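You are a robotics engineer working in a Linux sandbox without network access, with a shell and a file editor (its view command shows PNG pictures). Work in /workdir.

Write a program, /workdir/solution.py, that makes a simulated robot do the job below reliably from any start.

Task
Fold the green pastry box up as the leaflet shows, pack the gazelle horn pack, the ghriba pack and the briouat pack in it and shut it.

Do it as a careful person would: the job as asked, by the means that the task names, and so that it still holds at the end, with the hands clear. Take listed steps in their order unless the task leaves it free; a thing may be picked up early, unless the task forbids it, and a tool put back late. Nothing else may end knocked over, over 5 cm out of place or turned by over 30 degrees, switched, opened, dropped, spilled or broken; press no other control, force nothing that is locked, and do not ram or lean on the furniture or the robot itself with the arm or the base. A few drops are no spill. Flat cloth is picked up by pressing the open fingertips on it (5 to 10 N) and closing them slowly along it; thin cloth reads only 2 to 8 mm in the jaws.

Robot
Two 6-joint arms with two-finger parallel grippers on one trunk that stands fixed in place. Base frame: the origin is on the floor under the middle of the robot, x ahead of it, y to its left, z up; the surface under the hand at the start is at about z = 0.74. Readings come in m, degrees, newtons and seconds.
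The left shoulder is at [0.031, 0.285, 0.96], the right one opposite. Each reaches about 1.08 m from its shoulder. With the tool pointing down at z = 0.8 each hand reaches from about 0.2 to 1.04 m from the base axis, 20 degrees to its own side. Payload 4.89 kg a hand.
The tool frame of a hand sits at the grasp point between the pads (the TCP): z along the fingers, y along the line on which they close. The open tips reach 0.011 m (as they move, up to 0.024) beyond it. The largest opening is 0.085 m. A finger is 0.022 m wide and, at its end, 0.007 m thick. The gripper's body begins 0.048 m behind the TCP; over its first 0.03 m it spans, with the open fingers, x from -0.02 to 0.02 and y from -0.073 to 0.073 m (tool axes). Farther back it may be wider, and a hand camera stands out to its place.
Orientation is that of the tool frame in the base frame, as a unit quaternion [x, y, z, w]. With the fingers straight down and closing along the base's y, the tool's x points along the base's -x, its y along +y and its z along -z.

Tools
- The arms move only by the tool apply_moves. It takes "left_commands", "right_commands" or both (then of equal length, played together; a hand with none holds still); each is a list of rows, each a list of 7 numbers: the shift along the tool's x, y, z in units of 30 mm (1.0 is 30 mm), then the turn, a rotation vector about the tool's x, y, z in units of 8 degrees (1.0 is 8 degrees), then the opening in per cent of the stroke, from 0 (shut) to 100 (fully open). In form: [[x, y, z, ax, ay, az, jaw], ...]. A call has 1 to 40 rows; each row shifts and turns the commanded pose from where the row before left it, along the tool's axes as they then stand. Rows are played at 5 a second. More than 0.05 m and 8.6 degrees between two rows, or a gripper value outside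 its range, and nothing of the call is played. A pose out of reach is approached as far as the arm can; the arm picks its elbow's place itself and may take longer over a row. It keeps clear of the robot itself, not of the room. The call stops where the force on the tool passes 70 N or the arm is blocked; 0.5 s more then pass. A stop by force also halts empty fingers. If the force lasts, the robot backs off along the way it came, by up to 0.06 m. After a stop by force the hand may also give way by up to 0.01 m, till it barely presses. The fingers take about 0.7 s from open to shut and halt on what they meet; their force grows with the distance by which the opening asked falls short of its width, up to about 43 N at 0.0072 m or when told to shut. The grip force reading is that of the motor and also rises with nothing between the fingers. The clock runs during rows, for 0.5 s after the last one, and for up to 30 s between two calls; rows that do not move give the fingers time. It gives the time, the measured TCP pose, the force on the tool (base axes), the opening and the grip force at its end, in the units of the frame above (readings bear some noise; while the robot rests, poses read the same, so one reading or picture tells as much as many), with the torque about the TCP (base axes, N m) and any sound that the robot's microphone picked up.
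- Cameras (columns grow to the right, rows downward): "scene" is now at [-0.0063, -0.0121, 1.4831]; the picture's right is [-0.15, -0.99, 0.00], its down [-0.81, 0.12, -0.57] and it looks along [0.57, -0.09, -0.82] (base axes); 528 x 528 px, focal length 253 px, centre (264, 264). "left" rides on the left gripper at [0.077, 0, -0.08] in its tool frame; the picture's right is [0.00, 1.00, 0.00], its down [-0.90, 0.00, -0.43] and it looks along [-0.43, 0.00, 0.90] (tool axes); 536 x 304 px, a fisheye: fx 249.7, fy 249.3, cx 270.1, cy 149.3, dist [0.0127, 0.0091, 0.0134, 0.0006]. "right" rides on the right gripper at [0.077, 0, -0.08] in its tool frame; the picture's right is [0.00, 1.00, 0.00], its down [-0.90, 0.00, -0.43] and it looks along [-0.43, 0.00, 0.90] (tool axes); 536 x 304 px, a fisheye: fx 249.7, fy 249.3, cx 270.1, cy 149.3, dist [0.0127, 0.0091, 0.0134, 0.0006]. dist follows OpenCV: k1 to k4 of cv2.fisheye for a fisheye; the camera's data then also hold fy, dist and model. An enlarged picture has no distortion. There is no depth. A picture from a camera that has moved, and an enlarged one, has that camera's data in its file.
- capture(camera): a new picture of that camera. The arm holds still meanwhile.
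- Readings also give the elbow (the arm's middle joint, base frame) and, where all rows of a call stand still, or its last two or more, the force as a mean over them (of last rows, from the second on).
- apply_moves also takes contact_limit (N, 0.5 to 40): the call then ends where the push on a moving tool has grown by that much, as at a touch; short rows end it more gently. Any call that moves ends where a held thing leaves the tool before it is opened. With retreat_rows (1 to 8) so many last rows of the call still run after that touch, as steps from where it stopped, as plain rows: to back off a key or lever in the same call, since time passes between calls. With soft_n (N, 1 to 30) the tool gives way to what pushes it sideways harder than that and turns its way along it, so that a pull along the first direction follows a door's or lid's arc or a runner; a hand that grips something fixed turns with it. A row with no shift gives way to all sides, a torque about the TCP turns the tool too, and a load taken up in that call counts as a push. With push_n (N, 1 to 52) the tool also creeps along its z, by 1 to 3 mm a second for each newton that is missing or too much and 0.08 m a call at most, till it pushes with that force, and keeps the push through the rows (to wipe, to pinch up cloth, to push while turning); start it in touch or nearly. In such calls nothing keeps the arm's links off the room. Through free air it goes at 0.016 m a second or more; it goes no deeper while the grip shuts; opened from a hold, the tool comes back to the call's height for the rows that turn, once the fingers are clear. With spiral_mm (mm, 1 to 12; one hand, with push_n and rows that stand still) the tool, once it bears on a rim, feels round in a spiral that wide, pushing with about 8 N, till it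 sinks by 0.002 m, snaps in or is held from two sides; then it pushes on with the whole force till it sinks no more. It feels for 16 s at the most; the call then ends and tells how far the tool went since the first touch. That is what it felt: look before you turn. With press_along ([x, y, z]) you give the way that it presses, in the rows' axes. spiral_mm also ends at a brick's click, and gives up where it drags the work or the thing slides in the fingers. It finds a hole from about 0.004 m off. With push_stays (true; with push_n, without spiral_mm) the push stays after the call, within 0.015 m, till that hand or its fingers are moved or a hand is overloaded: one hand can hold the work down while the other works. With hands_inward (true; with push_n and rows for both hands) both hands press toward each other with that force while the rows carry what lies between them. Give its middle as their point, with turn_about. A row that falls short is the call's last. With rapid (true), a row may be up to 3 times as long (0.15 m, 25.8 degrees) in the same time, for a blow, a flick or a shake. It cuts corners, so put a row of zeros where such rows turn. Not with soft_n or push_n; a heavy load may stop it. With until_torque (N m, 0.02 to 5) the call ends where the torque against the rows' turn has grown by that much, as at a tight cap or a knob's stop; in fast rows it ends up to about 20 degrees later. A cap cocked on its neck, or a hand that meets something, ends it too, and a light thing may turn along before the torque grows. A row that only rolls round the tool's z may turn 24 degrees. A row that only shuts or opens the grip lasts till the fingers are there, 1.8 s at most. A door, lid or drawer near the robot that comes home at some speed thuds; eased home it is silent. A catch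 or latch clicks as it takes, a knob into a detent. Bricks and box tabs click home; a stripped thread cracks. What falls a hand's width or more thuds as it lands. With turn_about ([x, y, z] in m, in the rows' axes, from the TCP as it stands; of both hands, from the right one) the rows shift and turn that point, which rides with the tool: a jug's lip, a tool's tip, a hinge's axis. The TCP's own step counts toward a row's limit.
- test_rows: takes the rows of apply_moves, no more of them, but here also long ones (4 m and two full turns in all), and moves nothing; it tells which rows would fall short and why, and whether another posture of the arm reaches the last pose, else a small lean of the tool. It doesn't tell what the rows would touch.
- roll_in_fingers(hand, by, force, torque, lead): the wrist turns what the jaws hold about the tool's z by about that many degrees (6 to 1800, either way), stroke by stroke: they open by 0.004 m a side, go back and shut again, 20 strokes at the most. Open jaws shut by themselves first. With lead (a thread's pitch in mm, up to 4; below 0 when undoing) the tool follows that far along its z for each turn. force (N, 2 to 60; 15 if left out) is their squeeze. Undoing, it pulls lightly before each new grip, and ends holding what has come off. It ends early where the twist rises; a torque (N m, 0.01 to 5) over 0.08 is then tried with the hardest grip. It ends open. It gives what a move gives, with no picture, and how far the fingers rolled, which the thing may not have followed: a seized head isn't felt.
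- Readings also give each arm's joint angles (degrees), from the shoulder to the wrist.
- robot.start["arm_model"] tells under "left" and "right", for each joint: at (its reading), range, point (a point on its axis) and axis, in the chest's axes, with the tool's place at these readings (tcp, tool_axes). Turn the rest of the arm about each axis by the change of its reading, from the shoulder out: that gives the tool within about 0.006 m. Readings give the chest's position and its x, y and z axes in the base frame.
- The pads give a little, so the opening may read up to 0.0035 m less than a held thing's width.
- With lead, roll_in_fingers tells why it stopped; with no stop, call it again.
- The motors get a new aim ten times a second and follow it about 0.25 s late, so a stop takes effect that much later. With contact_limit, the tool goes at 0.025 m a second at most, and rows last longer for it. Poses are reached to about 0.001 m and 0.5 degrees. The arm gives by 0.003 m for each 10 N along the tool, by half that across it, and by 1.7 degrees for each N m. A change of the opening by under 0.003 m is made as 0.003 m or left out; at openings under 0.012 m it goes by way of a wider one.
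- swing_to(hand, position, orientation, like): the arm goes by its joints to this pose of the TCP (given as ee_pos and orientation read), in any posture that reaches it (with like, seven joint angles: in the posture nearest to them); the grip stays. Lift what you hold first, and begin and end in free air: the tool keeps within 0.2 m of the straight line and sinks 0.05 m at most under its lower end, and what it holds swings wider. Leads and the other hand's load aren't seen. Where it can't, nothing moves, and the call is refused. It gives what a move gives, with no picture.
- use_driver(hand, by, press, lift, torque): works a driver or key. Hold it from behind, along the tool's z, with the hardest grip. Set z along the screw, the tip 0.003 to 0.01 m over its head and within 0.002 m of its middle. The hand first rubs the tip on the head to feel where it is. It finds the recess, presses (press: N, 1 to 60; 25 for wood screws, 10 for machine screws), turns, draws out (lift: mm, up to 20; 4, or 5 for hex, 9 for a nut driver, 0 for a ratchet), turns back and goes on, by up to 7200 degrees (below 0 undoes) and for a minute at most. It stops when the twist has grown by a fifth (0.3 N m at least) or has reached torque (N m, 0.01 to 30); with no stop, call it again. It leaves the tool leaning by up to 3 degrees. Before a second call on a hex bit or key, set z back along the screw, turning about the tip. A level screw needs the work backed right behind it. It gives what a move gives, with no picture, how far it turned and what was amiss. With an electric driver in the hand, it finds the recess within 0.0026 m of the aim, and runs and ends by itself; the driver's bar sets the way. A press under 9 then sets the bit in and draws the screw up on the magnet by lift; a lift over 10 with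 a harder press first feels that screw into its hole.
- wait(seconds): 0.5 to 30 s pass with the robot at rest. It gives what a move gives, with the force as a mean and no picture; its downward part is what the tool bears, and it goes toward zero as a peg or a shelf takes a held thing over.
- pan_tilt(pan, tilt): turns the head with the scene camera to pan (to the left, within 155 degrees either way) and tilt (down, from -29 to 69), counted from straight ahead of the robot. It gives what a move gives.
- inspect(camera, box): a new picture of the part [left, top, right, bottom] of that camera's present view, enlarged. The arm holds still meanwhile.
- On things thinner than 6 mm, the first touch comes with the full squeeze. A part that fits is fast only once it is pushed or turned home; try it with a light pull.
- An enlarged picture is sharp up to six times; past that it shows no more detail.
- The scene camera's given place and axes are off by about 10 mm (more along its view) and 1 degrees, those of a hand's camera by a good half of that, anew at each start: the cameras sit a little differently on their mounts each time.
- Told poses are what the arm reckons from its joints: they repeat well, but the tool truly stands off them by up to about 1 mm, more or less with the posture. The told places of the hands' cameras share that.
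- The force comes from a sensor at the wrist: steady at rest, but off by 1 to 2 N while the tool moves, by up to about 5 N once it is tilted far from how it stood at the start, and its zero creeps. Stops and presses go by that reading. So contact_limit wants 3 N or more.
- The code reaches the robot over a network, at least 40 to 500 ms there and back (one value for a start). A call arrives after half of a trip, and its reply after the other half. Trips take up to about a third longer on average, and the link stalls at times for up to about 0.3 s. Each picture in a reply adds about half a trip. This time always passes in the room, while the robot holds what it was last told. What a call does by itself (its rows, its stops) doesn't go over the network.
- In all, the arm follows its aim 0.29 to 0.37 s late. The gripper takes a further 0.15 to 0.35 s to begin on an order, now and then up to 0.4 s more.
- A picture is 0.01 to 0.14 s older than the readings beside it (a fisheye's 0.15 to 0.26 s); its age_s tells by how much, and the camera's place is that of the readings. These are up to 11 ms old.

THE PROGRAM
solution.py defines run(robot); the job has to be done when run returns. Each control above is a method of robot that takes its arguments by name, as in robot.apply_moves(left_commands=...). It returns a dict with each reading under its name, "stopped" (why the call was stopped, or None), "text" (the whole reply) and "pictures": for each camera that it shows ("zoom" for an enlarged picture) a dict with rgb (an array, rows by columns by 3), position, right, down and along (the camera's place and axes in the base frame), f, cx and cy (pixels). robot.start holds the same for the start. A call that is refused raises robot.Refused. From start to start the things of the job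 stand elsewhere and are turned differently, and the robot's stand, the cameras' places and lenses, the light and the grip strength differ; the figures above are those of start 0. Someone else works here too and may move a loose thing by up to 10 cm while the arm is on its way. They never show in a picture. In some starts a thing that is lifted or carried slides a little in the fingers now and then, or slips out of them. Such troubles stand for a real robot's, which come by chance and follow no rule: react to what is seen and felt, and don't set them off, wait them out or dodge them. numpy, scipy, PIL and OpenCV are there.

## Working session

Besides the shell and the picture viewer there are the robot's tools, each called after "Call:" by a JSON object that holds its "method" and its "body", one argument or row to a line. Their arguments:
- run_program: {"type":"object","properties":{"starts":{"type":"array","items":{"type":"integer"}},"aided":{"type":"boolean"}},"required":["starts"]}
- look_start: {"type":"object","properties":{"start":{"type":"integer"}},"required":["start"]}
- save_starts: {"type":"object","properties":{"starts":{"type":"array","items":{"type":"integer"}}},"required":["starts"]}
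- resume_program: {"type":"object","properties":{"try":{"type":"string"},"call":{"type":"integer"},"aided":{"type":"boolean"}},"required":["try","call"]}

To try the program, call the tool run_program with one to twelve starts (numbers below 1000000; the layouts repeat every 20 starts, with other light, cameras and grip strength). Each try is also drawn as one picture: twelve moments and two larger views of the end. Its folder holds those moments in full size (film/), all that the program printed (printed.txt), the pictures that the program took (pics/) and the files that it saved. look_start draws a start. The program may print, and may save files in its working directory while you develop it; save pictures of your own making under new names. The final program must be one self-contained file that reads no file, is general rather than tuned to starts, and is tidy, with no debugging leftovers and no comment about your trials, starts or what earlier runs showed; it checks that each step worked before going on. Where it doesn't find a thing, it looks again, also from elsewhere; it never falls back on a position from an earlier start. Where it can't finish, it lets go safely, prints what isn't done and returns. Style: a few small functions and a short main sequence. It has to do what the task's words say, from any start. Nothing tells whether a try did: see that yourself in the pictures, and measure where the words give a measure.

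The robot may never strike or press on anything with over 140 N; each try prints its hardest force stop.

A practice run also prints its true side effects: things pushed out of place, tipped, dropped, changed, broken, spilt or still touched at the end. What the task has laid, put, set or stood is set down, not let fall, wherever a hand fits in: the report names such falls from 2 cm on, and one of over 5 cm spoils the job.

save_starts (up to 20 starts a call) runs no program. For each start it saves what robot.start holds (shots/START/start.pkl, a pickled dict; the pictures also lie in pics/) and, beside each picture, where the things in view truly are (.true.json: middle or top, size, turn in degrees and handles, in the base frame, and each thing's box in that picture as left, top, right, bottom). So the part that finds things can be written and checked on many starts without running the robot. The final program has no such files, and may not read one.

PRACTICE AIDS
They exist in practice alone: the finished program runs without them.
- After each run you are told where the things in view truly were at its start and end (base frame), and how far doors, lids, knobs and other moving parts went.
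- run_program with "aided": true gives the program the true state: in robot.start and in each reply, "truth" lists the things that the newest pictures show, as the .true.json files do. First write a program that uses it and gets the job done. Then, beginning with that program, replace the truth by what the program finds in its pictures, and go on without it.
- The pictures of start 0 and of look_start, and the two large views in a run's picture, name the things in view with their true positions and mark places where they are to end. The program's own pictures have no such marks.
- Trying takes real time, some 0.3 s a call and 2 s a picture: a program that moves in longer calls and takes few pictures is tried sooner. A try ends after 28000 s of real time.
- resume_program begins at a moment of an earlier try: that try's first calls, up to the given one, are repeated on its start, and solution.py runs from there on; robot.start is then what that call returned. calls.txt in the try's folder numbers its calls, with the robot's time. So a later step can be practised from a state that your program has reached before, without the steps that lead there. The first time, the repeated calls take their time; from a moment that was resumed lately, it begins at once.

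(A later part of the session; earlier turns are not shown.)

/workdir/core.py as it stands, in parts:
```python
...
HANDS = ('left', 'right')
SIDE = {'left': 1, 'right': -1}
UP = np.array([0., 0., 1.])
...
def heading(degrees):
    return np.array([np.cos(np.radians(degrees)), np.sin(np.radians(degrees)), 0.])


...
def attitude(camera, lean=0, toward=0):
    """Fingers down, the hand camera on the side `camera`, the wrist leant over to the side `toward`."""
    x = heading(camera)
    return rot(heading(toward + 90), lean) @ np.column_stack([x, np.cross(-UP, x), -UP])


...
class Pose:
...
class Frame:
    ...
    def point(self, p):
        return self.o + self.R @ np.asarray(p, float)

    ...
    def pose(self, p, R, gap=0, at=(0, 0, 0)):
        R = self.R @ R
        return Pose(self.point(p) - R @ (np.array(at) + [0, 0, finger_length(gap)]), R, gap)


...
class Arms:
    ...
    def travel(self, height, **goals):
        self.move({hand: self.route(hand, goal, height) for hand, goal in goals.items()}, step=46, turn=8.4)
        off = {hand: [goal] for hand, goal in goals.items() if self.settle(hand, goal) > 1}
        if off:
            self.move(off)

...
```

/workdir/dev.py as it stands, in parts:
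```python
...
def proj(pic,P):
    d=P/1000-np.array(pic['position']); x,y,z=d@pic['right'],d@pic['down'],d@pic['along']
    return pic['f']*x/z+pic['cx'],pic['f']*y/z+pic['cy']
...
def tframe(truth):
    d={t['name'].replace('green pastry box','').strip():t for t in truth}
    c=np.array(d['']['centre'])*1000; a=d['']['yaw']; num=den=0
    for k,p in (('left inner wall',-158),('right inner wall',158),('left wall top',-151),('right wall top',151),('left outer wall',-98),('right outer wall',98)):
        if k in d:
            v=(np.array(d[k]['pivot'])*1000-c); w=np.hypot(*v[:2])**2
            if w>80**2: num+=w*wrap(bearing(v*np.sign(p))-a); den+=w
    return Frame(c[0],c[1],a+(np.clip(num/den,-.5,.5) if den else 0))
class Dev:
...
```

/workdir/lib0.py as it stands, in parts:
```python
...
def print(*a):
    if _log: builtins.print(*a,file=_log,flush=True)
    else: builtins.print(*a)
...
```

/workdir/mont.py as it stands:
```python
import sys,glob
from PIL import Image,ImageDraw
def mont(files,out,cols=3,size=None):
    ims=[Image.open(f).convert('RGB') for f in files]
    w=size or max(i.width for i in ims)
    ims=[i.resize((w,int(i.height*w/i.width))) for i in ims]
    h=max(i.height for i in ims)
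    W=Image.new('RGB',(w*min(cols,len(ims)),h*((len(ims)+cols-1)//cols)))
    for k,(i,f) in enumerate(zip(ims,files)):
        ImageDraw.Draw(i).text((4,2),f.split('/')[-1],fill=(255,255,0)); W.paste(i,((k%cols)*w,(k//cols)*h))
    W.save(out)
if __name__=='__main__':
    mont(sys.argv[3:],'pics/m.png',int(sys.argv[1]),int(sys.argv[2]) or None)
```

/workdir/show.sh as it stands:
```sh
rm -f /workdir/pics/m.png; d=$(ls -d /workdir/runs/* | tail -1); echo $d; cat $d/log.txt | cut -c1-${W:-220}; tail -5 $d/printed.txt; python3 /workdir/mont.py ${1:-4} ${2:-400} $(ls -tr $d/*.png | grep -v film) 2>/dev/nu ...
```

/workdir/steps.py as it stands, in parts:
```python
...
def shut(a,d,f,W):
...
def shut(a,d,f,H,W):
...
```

```bash
cd /workdir; ./show.sh 5 280
```

```text
/workdir/runs/047_start18
V40 t=881 [  0.5 -16.6 124.3] [-1.6 -1.2  3. ] !box(583,-2,741,-91,t0) BW=91 FW=90 L=38 LIW=91 LLW=87 LWT=88 RIW=91 RLW=91 ROW=90 RWT=88 TF=100
stop t=890 [-0.8 67.5 30.4] [1.3 5.1 0.9] !box(585,-2,741,-91,t0) BW=91 L=38 LBE=90 LIW=91 LLW=87 LWT=88 RBE=90 RIW=91 RLW=91 RWT=88 TF=97
V60 t=893 [  0.5 -36.6  93.4] [ 0.1 -3.2  1.8] !box(585,-2,741,-91,t0) BW=91 FW=90 L=58 LBE=90 LIW=91 LLW=88 RBE=90 RIW=91 RLW=91 RWT=88 TF=103
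V71 t=895 [  0.8 -41.8  75.1] [ 0.3 -3.8  0.7] !box(585,-2,741,-91,t0) BW=91 FW=90 L=69 LBE=90 LIW=91 LLW=88 LWT=88 RBE=90 RLW=91 RWT=88 TF=103
open t=898 [  0.5 -54.4  68.8] [ 0.1 -0.3 -0.8] !box(584,-2,741,-91,t0) BW=91 FW=90 L=70 LBE=90 LIW=91 LLW=88 LWT=88 RBE=90 RLW=91 RWT=88 TF=102
down t=900 [  0.3 -62.9  56. ] [-0.3  0.7  2.3] !box(583,-2,741,-91,t0) BW=91 FW=89 L=85 LBE=90 LLW=89 LWT=88 RBE=90 RIW=91 RLW=91 RWT=88 TF=94
press t=924 [  0.4 -63.7  46.4] [0.3 0.1 6.1] !box(584,-2,741,-91,t0) BW=91 FW=89 L=91 LBE=90 LLW=89 LWT=88 RBE=90 RIW=91 RLW=91 RWT=88 TF=88
0
free t=933 !box(584,-2,741,-91,t0) LBE=90 LIW=91 LLW=89 LOW=90 LWT=88 RBE=90 RIW=91 RLW=91 ROW=90 RWT=88
later t=954 !box(584,-2,741,-91,t0) LBE=90 LIW=91 LLW=89 LOW=90 LWT=88 RBE=90 RIW=91 RLW=91 ROW=90 RWT=88
```

View /workdir/pics/m.png

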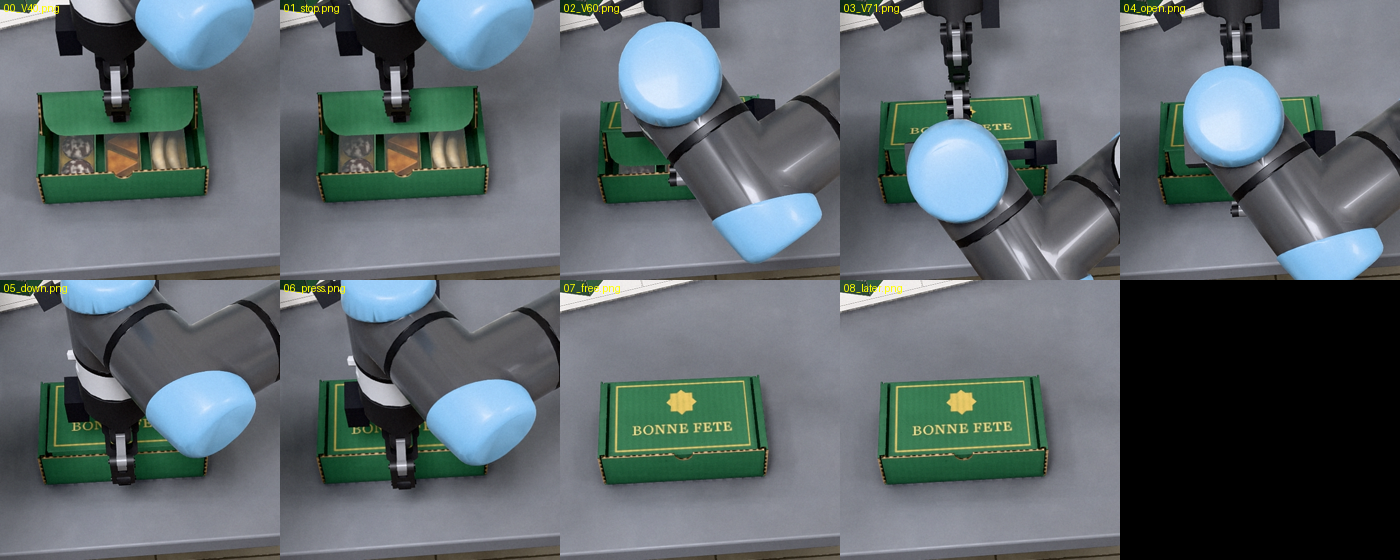

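```bash
cd /workdir
cp steps.py steps_047.py; cat rect.py; cat geo.py | head -30; python3 - <<'E'
import json,pickle,numpy as np
for s in range(20):
    t=json.load(open(f'shots/{s}/pics/000_scene.true.json')); t=t if isinstance(t,list) else t.get('things',t)
    st=pickle.load(open(f'shots/{s}/start.pkl','rb'))
    o=[]
    for q in t:
        if q['name'] in('green pastry box',) or q['name'].endswith('pack'): o.append('%s(%.0f,%.0f,%.0f %d)'%(q['name'][:3],*(np.array(q['centre'])*1000),q['yaw']))
    print(s,' '.join(sorted(o)),'f%.0f'%st['pictures']['scene']['f'],np.round(st['left_ee_pos'],2),np.round(st['right_ee_pos'],2))
print(st.keys()); print([q['name'] for q in t])
E
```

```text
import pickle,numpy as np,cv2
from PIL import Image,ImageDraw
def proj(pic,P):
    d=P-np.array(pic['position']); x,y,z=d@pic['right'],d@pic['down'],d@pic['along']
    if pic.get('model')=='fisheye':
        r=np.hypot(x,y);th=np.arctan2(r,z);k=pic['dist'];td=th*(1+k[0]*th**2+k[1]*th**4+k[2]*th**6+k[3]*th**8)/np.maximum(r,1e-9)
        return pic['f']*x*td+pic['cx'],pic['fy']*y*td+pic['cy']
    return pic['f']*x/z+pic['cx'],pic['f']*y/z+pic['cy']
def top(pic,x0,x1,y0,y1,res,z=0.74):
    X,Y=np.meshgrid(np.arange(x1,x0,-res),np.arange(y1,y0,-res),indexing='ij')
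    u,v=proj(pic,np.stack([X,Y,X*0+z],-1))
    return cv2.remap(pic['rgb'],u.astype('f4'),v.astype('f4'),cv2.INTER_LINEAR)
if __name__=='__main__':
  W=Image.new('RGB',(4*400,5*250))
  for s in range(20):
    st=pickle.load(open('shots/%d/start.pkl'%s,'rb'))
    im=Image.fromarray(top(st['pictures']['scene'],0.2,1.2,-0.8,0.8,0.004));d=ImageDraw.Draw(im)
    for x in (0.4,0.6,0.8,1.0): d.line([0,(1.2-x)/0.004,400,(1.2-x)/0.004],fill=(255,0,0))
    d.line([200,0,200,250],fill=(255,0,0));d.text((3,3),str(s),fill=(255,255,0))
    W.paste(im,((s%4)*400,(s//4)*250))
  W.save('pics/all.png')
import json,pickle,numpy as np
from collections import defaultdict
acc=defaultdict(lambda:defaultdict(list))
for s in range(20):
  d={}
  for c in ['scene','left','right']:
    for x in json.load(open('shots/%d/pics/000_%s.true.json'%(s,c)))['things']: d[x['name']]=x
  b=d['green pastry box'];c=np.array(b['centre'])
  # refine yaw
  a=np.radians(b['yaw'])
  if 'green pastry box left inner wall' in d and 'green pastry box right inner wall' in d:
    v=np.array(d['green pastry box right inner wall']['centre'])-d['green pastry box left inner wall']['centre'];a=np.arctan2(v[1],v[0])
  R=np.array([[np.cos(a),-np.sin(a),0],[np.sin(a),np.cos(a),0],[0,0,1]])
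  for k,v in d.items():
    if 'box ' in k:
      for f in ('centre','pivot','top'):
        if f in v: acc[k][f].append(R.T@(np.array(v[f])-c)*1000)
      if 'handles' in v: acc[k]['h'].append(R.T@(np.array(v['handles'][0])-c)*1000)
      if 'axis' in v: acc[k]['axis'].append(R.T@np.array(v['axis']))
      if 'shut_open' in v: acc[k]['so'].append(v['shut_open'])
      if 'now' in v: acc[k]['now'].append([v['now']])
for k,v in acc.items():
  print(k,{f:(np.round(np.mean(x,0),1).tolist()) for f,x in v.items()},len(list(v.values())[0]))
print(set(d))
0 bri(848,-321,749 37) gaz(574,-417,749 -164) ghr(631,195,749 -62) gre(664,-108,741 -83) f253 [0.66 0.15 0.98] [ 0.61 -0.37  1.06]
1 bri(491,-308,749 -1) gaz(538,-117,749 115) ghr(449,400,749 -121) gre(534,151,741 -120) f265 [0.59 0.39 1.04] [ 0.65 -0.21  1.08]
2 bri(656,-248,749 -173) gaz(556,-289,749 173) ghr(666,361,749 41) gre(584,109,741 -144) f264 [0.69 0.35 1.03] [ 0.6  -0.26  1.02]
3 bri(735,-199,749 38) gaz(595,-248,749 15) ghr(565,328,749 96) gre(627,38,741 -21) f230 [0.6  0.32 1.04] [ 0.71 -0.22  0.98]
4 bri(512,-248,749 0) gaz(601,-385,749 71) ghr(664,299,749 152) gre(680,-20,741 -165) f214 [0.53 0.19 1.06] [ 0.66 -0.45  1.  ]
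5 bri(538,-236,749 99) gaz(623,-343,749 22) ghr(575,259,749 99) gre(687,-22,741 -26) f204 [0.68 0.27 1.03] [ 0.64 -0.32  1.01]
6 bri(632,-345,749 177) gaz(518,-272,749 -50) ghr(647,391,749 -100) gre(626,100,741 -145) f244 [0.53 0.18 1.06] [ 0.56 -0.21  0.98]
7 bri(794,-334,749 154) gaz(610,-407,749 102) ghr(564,252,749 178) gre(570,-118,741 -53) f266 [0.62 0.12 0.98] [ 0.56 -0.42  1.01]
8 bri(775,-252,749 -153) gaz(583,-269,749 110) ghr(459,311,749 177) gre(633,-65,741 4) f213 [0.57 0.23 1.07] [ 0.55 -0.33  1.08]
9 bri(678,-364,749 3) gaz(669,-186,749 -135) ghr(635,306,749 140) gre(458,16,741 -60) f212 [0.67 0.17 0.98] [ 0.58 -0.32  1.07]
10 bri(716,-155,749 -96) gaz(627,-284,749 -138) ghr(556,335,749 -158) gre(641,66,741 144) f213 [0.7  0.37 1.06] [ 0.59 -0.29  1.05]
11 bri(628,-412,749 -22) gaz(745,-351,749 60) ghr(478,183,749 -21) gre(641,-132,741 1) f271 [0.56 0.03 1.07] [ 0.52 -0.44  1.02]
12 bri(602,-160,749 129) gaz(412,-248,749 30) ghr(509,470,749 70) gre(541,121,741 84) f204 [0.64 0.42 1.08] [ 0.59 -0.17  1.06]
13 bri(699,-434,749 -89) gaz(467,-406,749 89) ghr(648,233,749 -16) gre(507,-73,741 -70) f258 [0.64 0.08 0.98] [ 0.45 -0.4   1.01]
14 bri(682,-420,749 -130) gaz(638,-323,749 -79) ghr(762,244,749 23) gre(564,-66,741 -82) f229 [0.66 0.19 1.05] [ 0.57 -0.37  1.04]
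15 bri(744,-318,749 68) gaz(567,-368,749 65) ghr(659,276,749 -98) gre(711,-26,741 -98) f217 [0.68 0.25 1.05] [ 0.59 -0.36  1.  ]
16 bri(636,-438,749 -78) gaz(538,-276,749 -67) ghr(666,283,749 175) gre(576,4,741 -132) f271 [0.58 0.16 1.07] [ 0.66 -0.3   1.02]
17 bri(815,-369,749 107) gaz(653,-360,749 -85) ghr(602,198,749 -177) gre(667,-85,741 -64) f227 [0.55 0.09 1.02] [ 0.69 -0.38  1.07]
18 bri(824,-280,749 44) gaz(672,-340,749 -107) ghr(608,231,749 -75) gre(596,-73,741 -87) f231 [0.58 0.19 1.02] [ 0.7  -0.34  1.05]
19 bri(554,-156,749 176) gaz(451,-197,749 -158) ghr(397,362,749 174) gre(538,107,741 -59) f210 [0.52 0.3  1.  ] [ 0.69 -0.28  1.01]
dict_keys(['stopped', 'text', 't', 'left_ee_pos', 'left_orientation', 'left_ft_force', 'left_wrist_torque', 'left_grip_width', 'left_grip_force', 'left_joint angles', 'left_elbow', 'right_ee_pos', 'right_orientation', 'right_ft_force', 'right_wrist_torque', 'right_grip_width', 'right_grip_force', 'right_joint angles', 'right_elbow', 'chest position', 'chest axes', 'head pan, tilt', 'pictures', 'arm_model'])
['green pastry box', 'gazelle horn pack', 'green pastry box inside', 'ghriba pack', 'briouat pack', 'green pastry box left back ear', 'green pastry box left wall top', 'green pastry box left inner wall', 'green pastry box left outer wall', 'green pastry box left lid wing', 'green pastry box back wall', 'green pastry box left front ear', 'green pastry box lid', 'green pastry box tuck flap', 'green pastry box front wall', 'green pastry box right inner wall']
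```

View /workdir/pics/all.png

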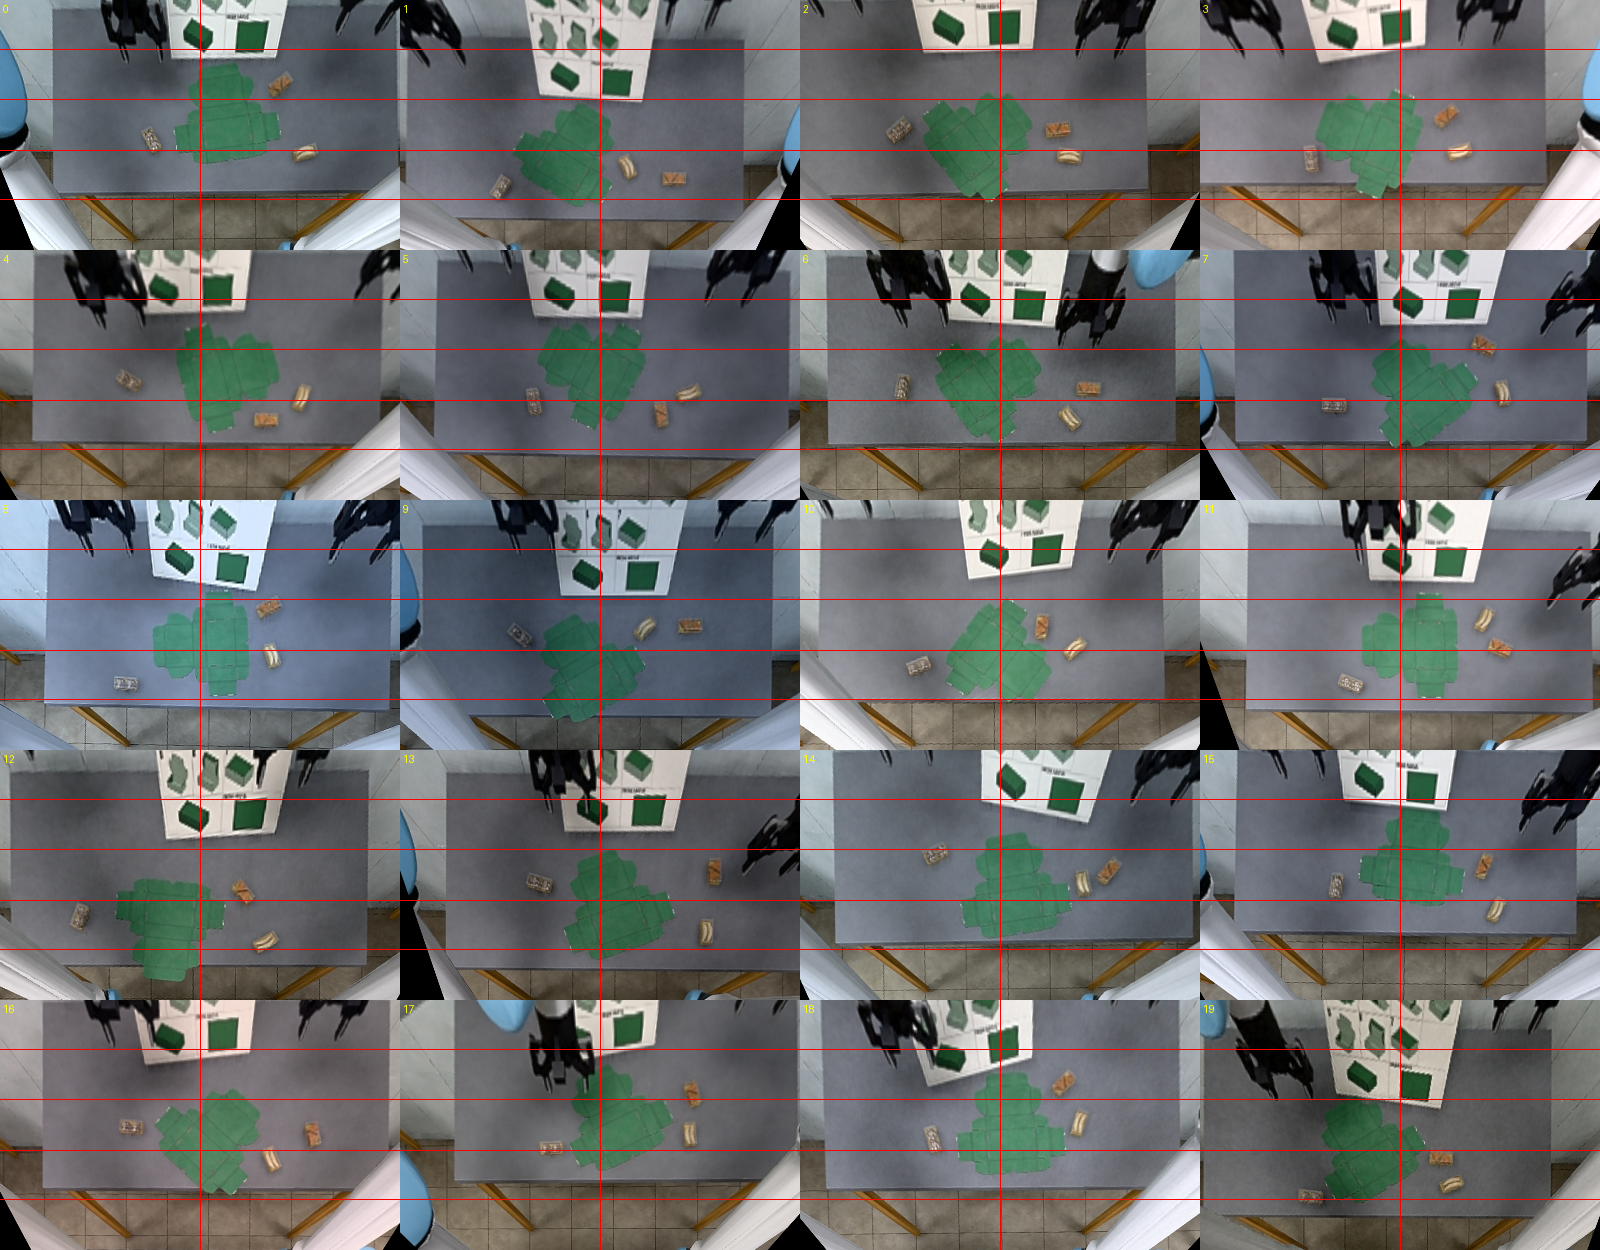

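```bash
cd /workdir
cat > solution.py <<'E'
import sys; sys.path.insert(0,'/workdir')
from dev import *
@guarded
def run(robot):
    a=Arms(robot); d=Dev(a); out=[]
    a.travel(980,**{h:Pose((450,480*SIDE[h],980),attitude(180),85) for h in HANDS}); a.reply=robot.pan_tilt(pan=0,tilt=56); robot.wait(seconds=1)
    r=robot.capture(camera='scene'); out.append(r); f=tframe(r['truth']); pic=r['pictures']['scene']
    c=f.point((0,70,0)); u,v=proj(pic,c); w=270*pic['f']/900
    out.append(robot.inspect(camera='scene',box=[int(u-w),int(v-w),int(u+w),int(v+w)]))
    for t in r['truth']:
        if t['name'].endswith('pack'):
            u,v=proj(pic,np.array(t['centre'])*1000); out.append(robot.inspect(camera='scene',box=[int(u-44),int(v-44),int(u+44),int(v+44)]))
    for h in HANDS:
        for cam in (70,225):
            cam*=SIDE[h]
            a.travel(960,**{h:Pose(c+heading(cam)*40+220*UP,attitude(cam),85)}); robot.wait(seconds=.5); out.append(robot.capture(camera=h))
        for t in r['truth']:
            if t['name'].endswith('pack') and t['centre'][1]*SIDE[h]>0:
                cam=180+(t['yaw']+90-180+90)%180-90
                a.travel(900,**{h:Frame(*np.array(t['centre'][:2])*1000,0).pose((0,0,70),attitude(cam,15,cam),85)}); robot.wait(seconds=.5); out.append(robot.capture(camera=h))
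        a.travel(980,**{h:Pose((450,480*SIDE[h],980),attitude(180),85)})
    pickle.dump(out,open('cal.pkl','wb'))
E
```

```text
(no output)
```

Call:
{"method": "run_program", "body": {
  "starts": [18,9,12],
  "aided": true
}}

```text
start 18: the program ran to its end; ended at 65 s after 41 calls; force stops 0; side effects: none; picture: runs/048_start18/film.png
truly, at the start (base frame, m): green pastry box middle [0.596, -0.073, 0.741], turned -87.0 degrees; gazelle horn pack middle [0.672, -0.34, 0.749], turned -107.0 degrees; green pastry box inside top [0.599, -0.073, 0.743], turned -87.0 degrees; ghriba pack middle [0.608, 0.231, 0.749], turned -75.0 degrees; briouat pack middle [0.824, -0.28, 0.749], turned 44.0 degrees; green pastry box left inner wall middle [0.585, 0.111, 0.741], turned to 0.0 degrees (shut 90.0, open 0.0); green pastry box left wall top middle [0.587, 0.081, 0.741], turned to 0.0 degrees (shut 90.0, open 0.0); green pastry box left outer wall middle [0.588, 0.052, 0.741], turned to -0.0 degrees (shut 90.0, open 0.0); green pastry box left front ear middle [0.505, 0.043, 0.741], turned to -0.0 degrees (shut 90.0, open 0.0); green pastry box left back ear middle [0.673, 0.052, 0.741], turned to 0.0 degrees (shut 90.0, open 0.0); green pastry box right inner wall middle [0.606, -0.257, 0.741], turned to 0.0 degrees (shut 90.0, open 0.0); green pastry box right wall top middle [0.604, -0.228, 0.741], turned to 0.0 degrees (shut 90.0, open 0.0); green pastry box right back ear middle [0.686, -0.189, 0.741], turned to 0.0 degrees (shut 90.0, open 0.0); green pastry box right outer wall middle [0.603, -0.198, 0.741], turned to -0.0 degrees (shut 90.0, open 0.0); green pastry box right lid wing middle [0.772, -0.17, 0.741], turned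 to 0.0 degrees (shut 90.0, open 0.0); green pastry box left lid wing middle [0.76, 0.043, 0.741], turned to 0.0 degrees (shut 90.0, open 0.0)
truly, at the end (base frame, m): green pastry box middle [0.596, -0.073, 0.741], turned -87.0 degrees; gazelle horn pack middle [0.672, -0.34, 0.749], turned -107.0 degrees; green pastry box inside top [0.599, -0.073, 0.743], turned -87.0 degrees; ghriba pack middle [0.608, 0.231, 0.749], turned -75.0 degrees; briouat pack middle [0.824, -0.28, 0.749], turned 44.0 degrees; green pastry box right inner wall middle [0.606, -0.257, 0.741], turned to 0.0 degrees (shut 90.0, open 0.0); green pastry box right front ear middle [0.518, -0.199, 0.741], turned to -0.0 degrees (shut 90.0, open 0.0); green pastry box right wall top middle [0.604, -0.228, 0.741], turned to 0.0 degrees (shut 90.0, open 0.0); green pastry box right outer wall middle [0.603, -0.198, 0.741], turned to -0.0 degrees (shut 90.0, open 0.0); green pastry box right back ear middle [0.686, -0.189, 0.741], turned to 0.0 degrees (shut 90.0, open 0.0)
truly, parts that move: green pastry box left inner wall turns from 90 (shut) to 0 (open) degrees: 0 at the start, 0 to 0 on the way, 0 at the end; green pastry box left wall top turns from 90 (shut) to 0 (open) degrees: 0 at the start, 0 to 0 on the way, 0 at the end; green pastry box left outer wall turns from 90 (shut) to 0 (open) degrees: -0 at the start, -0 to -0 on the way, -0 at the end; green pastry box left front ear turns from 90 (shut) to 0 (open) degrees: -0 at the start, -0 to -0 on the way, -0 at the end; green pastry box left back ear turns from 90 (shut) to 0 (open) degrees: 0 at the start, 0 to 0 on the way, 0 at the end; green pastry box right inner wall turns from 90 (shut) to 0 (open) degrees: 0 at the start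, 0 to 0 on the way, 0 at the end; green pastry box right wall top turns from 90 (shut) to 0 (open) degrees: 0 at the start, 0 to 0 on the way, 0 at the end; green pastry box right back ear turns from 90 (shut) to 0 (open) degrees: 0 at the start, 0 to 0 on the way, 0 at the end

start 9: the program ran to its end; ended at 56 s after 41 calls; force stops 0; side effects: none; picture: runs/048_start9/film.png
truly, at the start (base frame, m): green pastry box middle [0.458, 0.016, 0.741], turned -60.0 degrees; gazelle horn pack middle [0.669, -0.186, 0.749], turned -135.0 degrees; green pastry box inside top [0.461, 0.018, 0.743], turned -60.0 degrees; ghriba pack middle [0.635, 0.306, 0.749], turned 140.0 degrees; briouat pack middle [0.678, -0.364, 0.749], turned 3.0 degrees; green pastry box tuck flap middle [0.673, 0.142, 0.741], turned to -0.0 degrees (shut 90.0, open 0.0); green pastry box lid middle [0.604, 0.101, 0.741], turned to -0.0 degrees (shut 90.0, open 0.0); green pastry box left lid wing middle [0.552, 0.194, 0.741], turned to 0.0 degrees (shut 90.0, open 0.0); green pastry box right lid wing middle [0.659, 0.011, 0.741], turned to 0.0 degrees (shut 90.0, open 0.0); green pastry box back wall middle [0.532, 0.059, 0.741], turned to -0.0 degrees (shut 90.0, open 0.0); green pastry box left back ear middle [0.469, 0.163, 0.741], turned to 0.0 degrees (shut 90.0, open 0.0); green pastry box right back ear middle [0.592, -0.046, 0.741], turned to 0.0 degrees (shut 90.0, open 0.0); leaflet middle [0.898, -0.063, 0.873], turned -89.0 degrees; green pastry box left outer wall middle [0.395, 0.124, 0.741], turned to -0.0 degrees (shut 90.0, open 0.0); green pastry box right inner wall middle [0.551, -0.143, 0.741], turned to 0.0 degrees (shut 90.0, open 0.0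); green pastry box left wall top middle [0.38, 0.149, 0.741], turned to 0.0 degrees (shut 90.0, open 0.0)
truly, at the end (base frame, m): green pastry box middle [0.458, 0.016, 0.741], turned -60.0 degrees; gazelle horn pack middle [0.669, -0.186, 0.749], turned -135.0 degrees; green pastry box inside top [0.461, 0.018, 0.743], turned -60.0 degrees; ghriba pack middle [0.635, 0.306, 0.749], turned 140.0 degrees; briouat pack middle [0.678, -0.364, 0.749], turned 3.0 degrees; green pastry box left lid wing middle [0.552, 0.194, 0.741], turned to 0.0 degrees (shut 90.0, open 0.0); green pastry box left inner wall middle [0.365, 0.175, 0.741], turned to 0.0 degrees (shut 90.0, open 0.0); green pastry box left back ear middle [0.469, 0.163, 0.741], turned to 0.0 degrees (shut 90.0, open 0.0); green pastry box left wall top middle [0.38, 0.149, 0.741], turned to 0.0 degrees (shut 90.0, open 0.0); green pastry box right front ear middle [0.446, -0.131, 0.741], turned to -0.0 degrees (shut 90.0, open 0.0); green pastry box right inner wall middle [0.551, -0.143, 0.741], turned to 0.0 degrees (shut 90.0, open 0.0); green pastry box left outer wall middle [0.395, 0.124, 0.741], turned to -0.0 degrees (shut 90.0, open 0.0); green pastry box right wall top middle [0.536, -0.118, 0.741], turned to 0.0 degrees (shut 90.0, open 0.0)
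truly, parts that move: green pastry box tuck flap turns from 90 (shut) to 0 (open) degrees: -0 at the start, -0 to -0 on the way, -0 at the end; green pastry box lid turns from 90 (shut) to 0 (open) degrees: -0 at the start, -0 to -0 on the way, -0 at the end; green pastry box left lid wing turns from 90 (shut) to 0 (open) degrees: 0 at the start, 0 to 0 on the way, 0 at the end; green pastry box right lid wing turns from 90 (shut) to 0 (open) degrees: 0 at the start, 0 to 0 on the way, 0 at the end; green pastry box back wall turns from 90 (shut) to 0 (open) degrees: -0 at the start, -0 to -0 on the way, -0 at the end; green pastry box left back ear turns from 90 (shut) to 0 (open) degrees: 0 at the start, 0 to 0 on the way, 0 at the end; green pastry box right back ear turns from 90 (shut) to 0 (open) degrees: 0 at the start, 0 to 0 on the way, 0 at the end; green pastry box left outer wall turns from 90 (shut) to 0 (open) degrees: -0 at the start, -0 to -0 on the way, -0 at the end

start 12: the program ran to its end; ended at 59 s after 38 calls; force stops 0; side effects: none; picture: runs/048_start12/film.png
truly, at the start (base frame, m): green pastry box middle [0.541, 0.121, 0.741], turned 84.0 degrees; gazelle horn pack middle [0.412, -0.248, 0.749], turned 30.0 degrees; green pastry box inside top [0.537, 0.121, 0.743], turned 84.0 degrees; ghriba pack middle [0.509, 0.47, 0.749], turned 70.0 degrees; briouat pack middle [0.602, -0.16, 0.749], turned 129.0 degrees; green pastry box left inner wall middle [0.522, -0.062, 0.741], turned to 0.0 degrees (shut 90.0, open 0.0); green pastry box left wall top middle [0.525, -0.033, 0.741], turned to 0.0 degrees (shut 90.0, open 0.0); green pastry box left front ear middle [0.612, -0.008, 0.741], turned to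 -0.0 degrees (shut 90.0, open 0.0); green pastry box right inner wall middle [0.559, 0.304, 0.741], turned to 0.0 degrees (shut 90.0, open 0.0); green pastry box left outer wall middle [0.528, -0.004, 0.741], turned to -0.0 degrees (shut 90.0, open 0.0); green pastry box right wall top middle [0.556, 0.275, 0.741], turned to 0.0 degrees (shut 90.0, open 0.0); green pastry box right front ear middle [0.636, 0.233, 0.741], turned to -0.0 degrees (shut 90.0, open 0.0); green pastry box right outer wall middle [0.553, 0.245, 0.741], turned to -0.0 degrees (shut 90.0, open 0.0); green pastry box left back ear middle [0.445, 0.009, 0.741], turned to 0.0 degrees (shut 90.0, open 0.0); leaflet middle [0.92, -0.069, 0.873], turned -87.0 degrees; green pastry box right back ear middle [0.469, 0.249, 0.741], turned to 0.0 degrees (shut 90.0, open 0.0)
truly, at the end (base frame, m): green pastry box middle [0.541, 0.121, 0.741], turned 84.0 degrees; gazelle horn pack middle [0.412, -0.248, 0.749], turned 30.0 degrees; green pastry box inside top [0.537, 0.121, 0.743], turned 84.0 degrees; ghriba pack middle [0.509, 0.47, 0.749], turned 70.0 degrees; briouat pack middle [0.602, -0.16, 0.749], turned 129.0 degrees; green pastry box right inner wall middle [0.559, 0.304, 0.741], turned to 0.0 degrees (shut 90.0, open 0.0); green pastry box right wall top middle [0.556, 0.275, 0.741], turned to 0.0 degrees (shut 90.0, open 0.0); green pastry box right back ear middle [0.469, 0.249, 0.741], turned to 0.0 degrees (shut 90.0, open 0.0); green pastry box right lid wing middle [0.381, 0.244, 0.741], turned to 0.0 degrees (shut 90.0, open 0.0); green pastry box right outer wall middle [0.553, 0.245, 0.741], turned to -0.0 degrees (shut 90.0, open 0.0); green pastry box right front ear middle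 [0.636, 0.233, 0.741], turned to -0.0 degrees (shut 90.0, open 0.0); green pastry box back wall middle [0.455, 0.129, 0.741], turned to -0.0 degrees (shut 90.0, open 0.0); green pastry box lid middle [0.372, 0.138, 0.741], turned to -0.0 degrees (shut 90.0, open 0.0); green pastry box tuck flap middle [0.292, 0.146, 0.741], turned to -0.0 degrees (shut 90.0, open 0.0)
truly, parts that move: green pastry box left inner wall turns from 90 (shut) to 0 (open) degrees: 0 at the start, 0 to 0 on the way, 0 at the end; green pastry box left wall top turns from 90 (shut) to 0 (open) degrees: 0 at the start, 0 to 0 on the way, 0 at the end; green pastry box left front ear turns from 90 (shut) to 0 (open) degrees: -0 at the start, -0 to -0 on the way, -0 at the end; green pastry box right inner wall turns from 90 (shut) to 0 (open) degrees: 0 at the start, 0 to 0 on the way, 0 at the end; green pastry box left outer wall turns from 90 (shut) to 0 (open) degrees: -0 at the start, -0 to -0 on the way, -0 at the end; green pastry box right wall top turns from 90 (shut) to 0 (open) degrees: 0 at the start, 0 to 0 on the way, 0 at the end; green pastry box right front ear turns from 90 (shut) to 0 (open) degrees: -0 at the start, -0 to -0 on the way, -0 at the end; green pastry box right outer wall turns from 90 (shut) to 0 (open) degrees: -0 at the start, -0 to -0 on the way, -0 at the end
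```

```bash
cd /workdir; cat runs/048_start*/log.txt; python3 - <<'E'
import pickle,numpy as np,cv2
from PIL import Image
np.set_printoptions(suppress=True,precision=3)
rows=[]
for s in (18,9,12):
    out=pickle.load(open(f'runs/048_start{s}/cal.pkl','rb')); ims=[]
    for r in out:
        for k,p in r['pictures'].items():
            if s==18: print(k,p['rgb'].shape,{a:(np.array(b) if isinstance(b,list) else b) for a,b in p.items() if a not in('rgb','down','right','dist','file')})
            ims.append(p['rgb'])
    h=lambda i,H=240: cv2.resize(i,(i.shape[1]*H//i.shape[0],H),interpolation=cv2.INTER_AREA)
    rows.append(np.hstack([h(i) for i in ims[:5]]+[h(ims[5])])); rows.append(np.hstack([h(i) for i in ims[6:10]]))
w=max(r.shape[1] for r in rows)
Image.fromarray(np.vstack([np.pad(r,((0,0),(0,w-r.shape[1]),(0,0))) for r in rows[:4]])).save('pics/m.png')
E
```

```text
scene (528, 528, 3) {'position': array([-0.006, -0.   ,  1.482]), 'along': array([ 0.559, -0.001, -0.829]), 'f': 231.3, 'cx': 264.0, 'cy': 264.0, 'age_s': 0.079}
zoom (528, 528, 3) {'position': array([-0.006, -0.   ,  1.482]), 'along': array([ 0.559, -0.001, -0.829]), 'f': 878.7, 'cx': 205.1, 'cy': 391.3, 'age_s': 0.091}
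zoom (528, 528, 3) {'position': array([-0.006, -0.   ,  1.482]), 'along': array([ 0.559, -0.001, -0.829]), 'f': 1387.9, 'cx': -210.0, 'cy': 480.0, 'age_s': 0.093}
zoom (528, 528, 3) {'position': array([-0.006, -0.   ,  1.482]), 'along': array([ 0.559, -0.001, -0.829]), 'f': 1387.9, 'cx': 606.0, 'cy': 414.0, 'age_s': 0.068}
zoom (528, 528, 3) {'position': array([-0.006, -0.   ,  1.482]), 'along': array([ 0.559, -0.001, -0.829]), 'f': 1387.9, 'cx': -96.0, 'cy': 630.0, 'age_s': 0.077}
left (304, 536, 3) {'position': array([0.706, 0.041, 1.04 ]), 'along': array([-0.144, -0.403, -0.904]), 'f': 249.7, 'cx': 270.1, 'cy': 149.3, 'fy': 249.3, 'model': 'fisheye', 'age_s': 0.197}
left (304, 536, 3) {'position': array([ 0.583, -0.151,  1.04 ]), 'along': array([ 0.309,  0.303, -0.902]), 'f': 249.7, 'cx': 270.1, 'cy': 149.3, 'fy': 249.3, 'model': 'fisheye', 'age_s': 0.195}
left (304, 536, 3) {'position': array([0.513, 0.205, 0.878]), 'along': array([ 0.626,  0.172, -0.761]), 'f': 249.7, 'cx': 270.1, 'cy': 149.3, 'fy': 249.3, 'model': 'fisheye', 'age_s': 0.197}
right (304, 536, 3) {'position': array([ 0.706, -0.179,  1.04 ]), 'along': array([-0.152,  0.405, -0.902]), 'f': 249.7, 'cx': 270.1, 'cy': 149.3, 'fy': 249.3, 'model': 'fisheye', 'age_s': 0.247}
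right (304, 536, 3) {'position': array([0.583, 0.013, 1.04 ]), 'along': array([ 0.303, -0.299, -0.905]), 'f': 249.7, 'cx': 270.1, 'cy': 149.3, 'fy': 249.3, 'model': 'fisheye', 'age_s': 0.261}
right (304, 536, 3) {'position': array([ 0.578, -0.31 ,  0.878]), 'along': array([ 0.622, -0.187, -0.761]), 'f': 249.7, 'cx': 270.1, 'cy': 149.3, 'fy': 249.3, 'model': 'fisheye', 'age_s': 0.254}
right (304, 536, 3) {'position': array([ 0.755, -0.21 ,  0.878]), 'along': array([ 0.457, -0.457, -0.763]), 'f': 249.7, 'cx': 270.1, 'cy': 149.3, 'fy': 249.3, 'model': 'fisheye', 'age_s': 0.262}
```

View /workdir/pics/m.png

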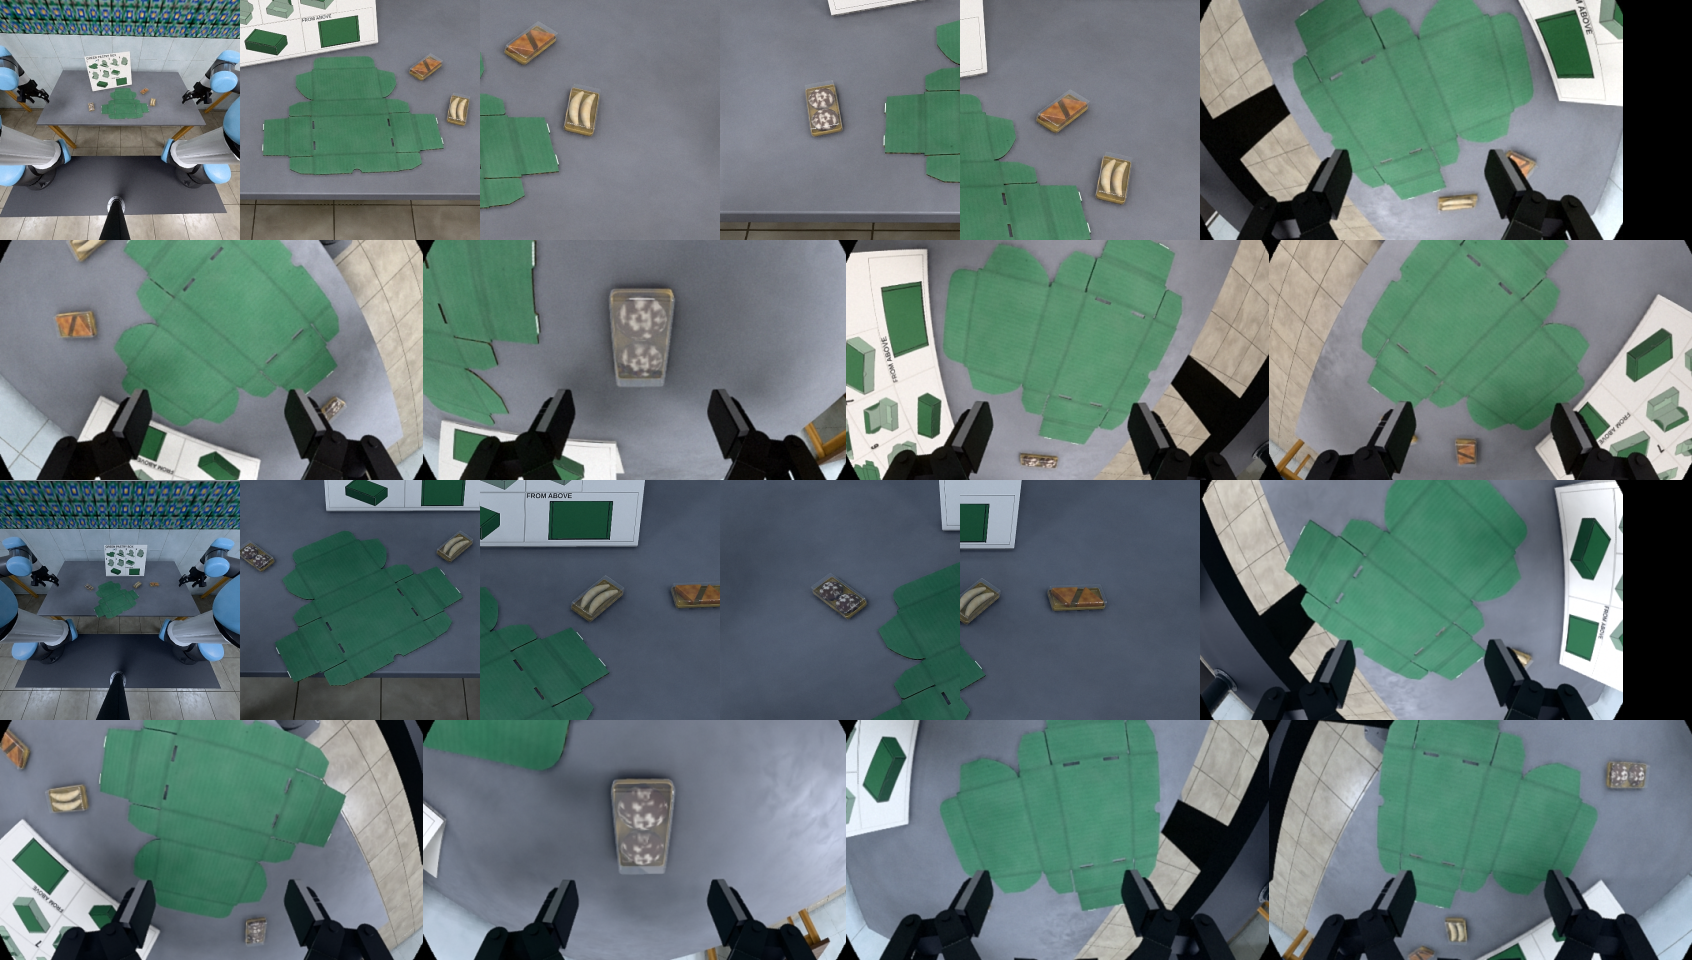

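```bash
cd /workdir; python3 - <<'E'
import pickle,numpy as np,cv2
from PIL import Image,ImageDraw
from rect import proj
from dev import tframe
out=pickle.load(open('runs/048_start18/cal.pkl','rb')); f=tframe(out[0]['truth'])
ims=[]
for i in (5,8):
    p=list(out[i]['pictures'].values())[0]
    X,Y=np.meshgrid(np.arange(-225,225,.5),np.arange(290,-130,-.5))
    P=(np.stack([X,Y,X*0+3],-1)@f.R.T+f.o)/1000
    u,v=proj(p,P); im=Image.fromarray(cv2.remap(p['rgb'],u.astype('f4'),v.astype('f4'),cv2.INTER_CUBIC)); d=ImageDraw.Draw(im)
    for x in range(-200,201,50):
        for y in range(-100,281,50): d.ellipse([(x+225)*2-2,(290-y)*2-2,(x+225)*2+2,(290-y)*2+2],fill=(255,0,0))
    ims.append(np.array(im))
Image.fromarray(np.hstack(ims)).save('pics/m.png')
E
```

```text
(no output)
```

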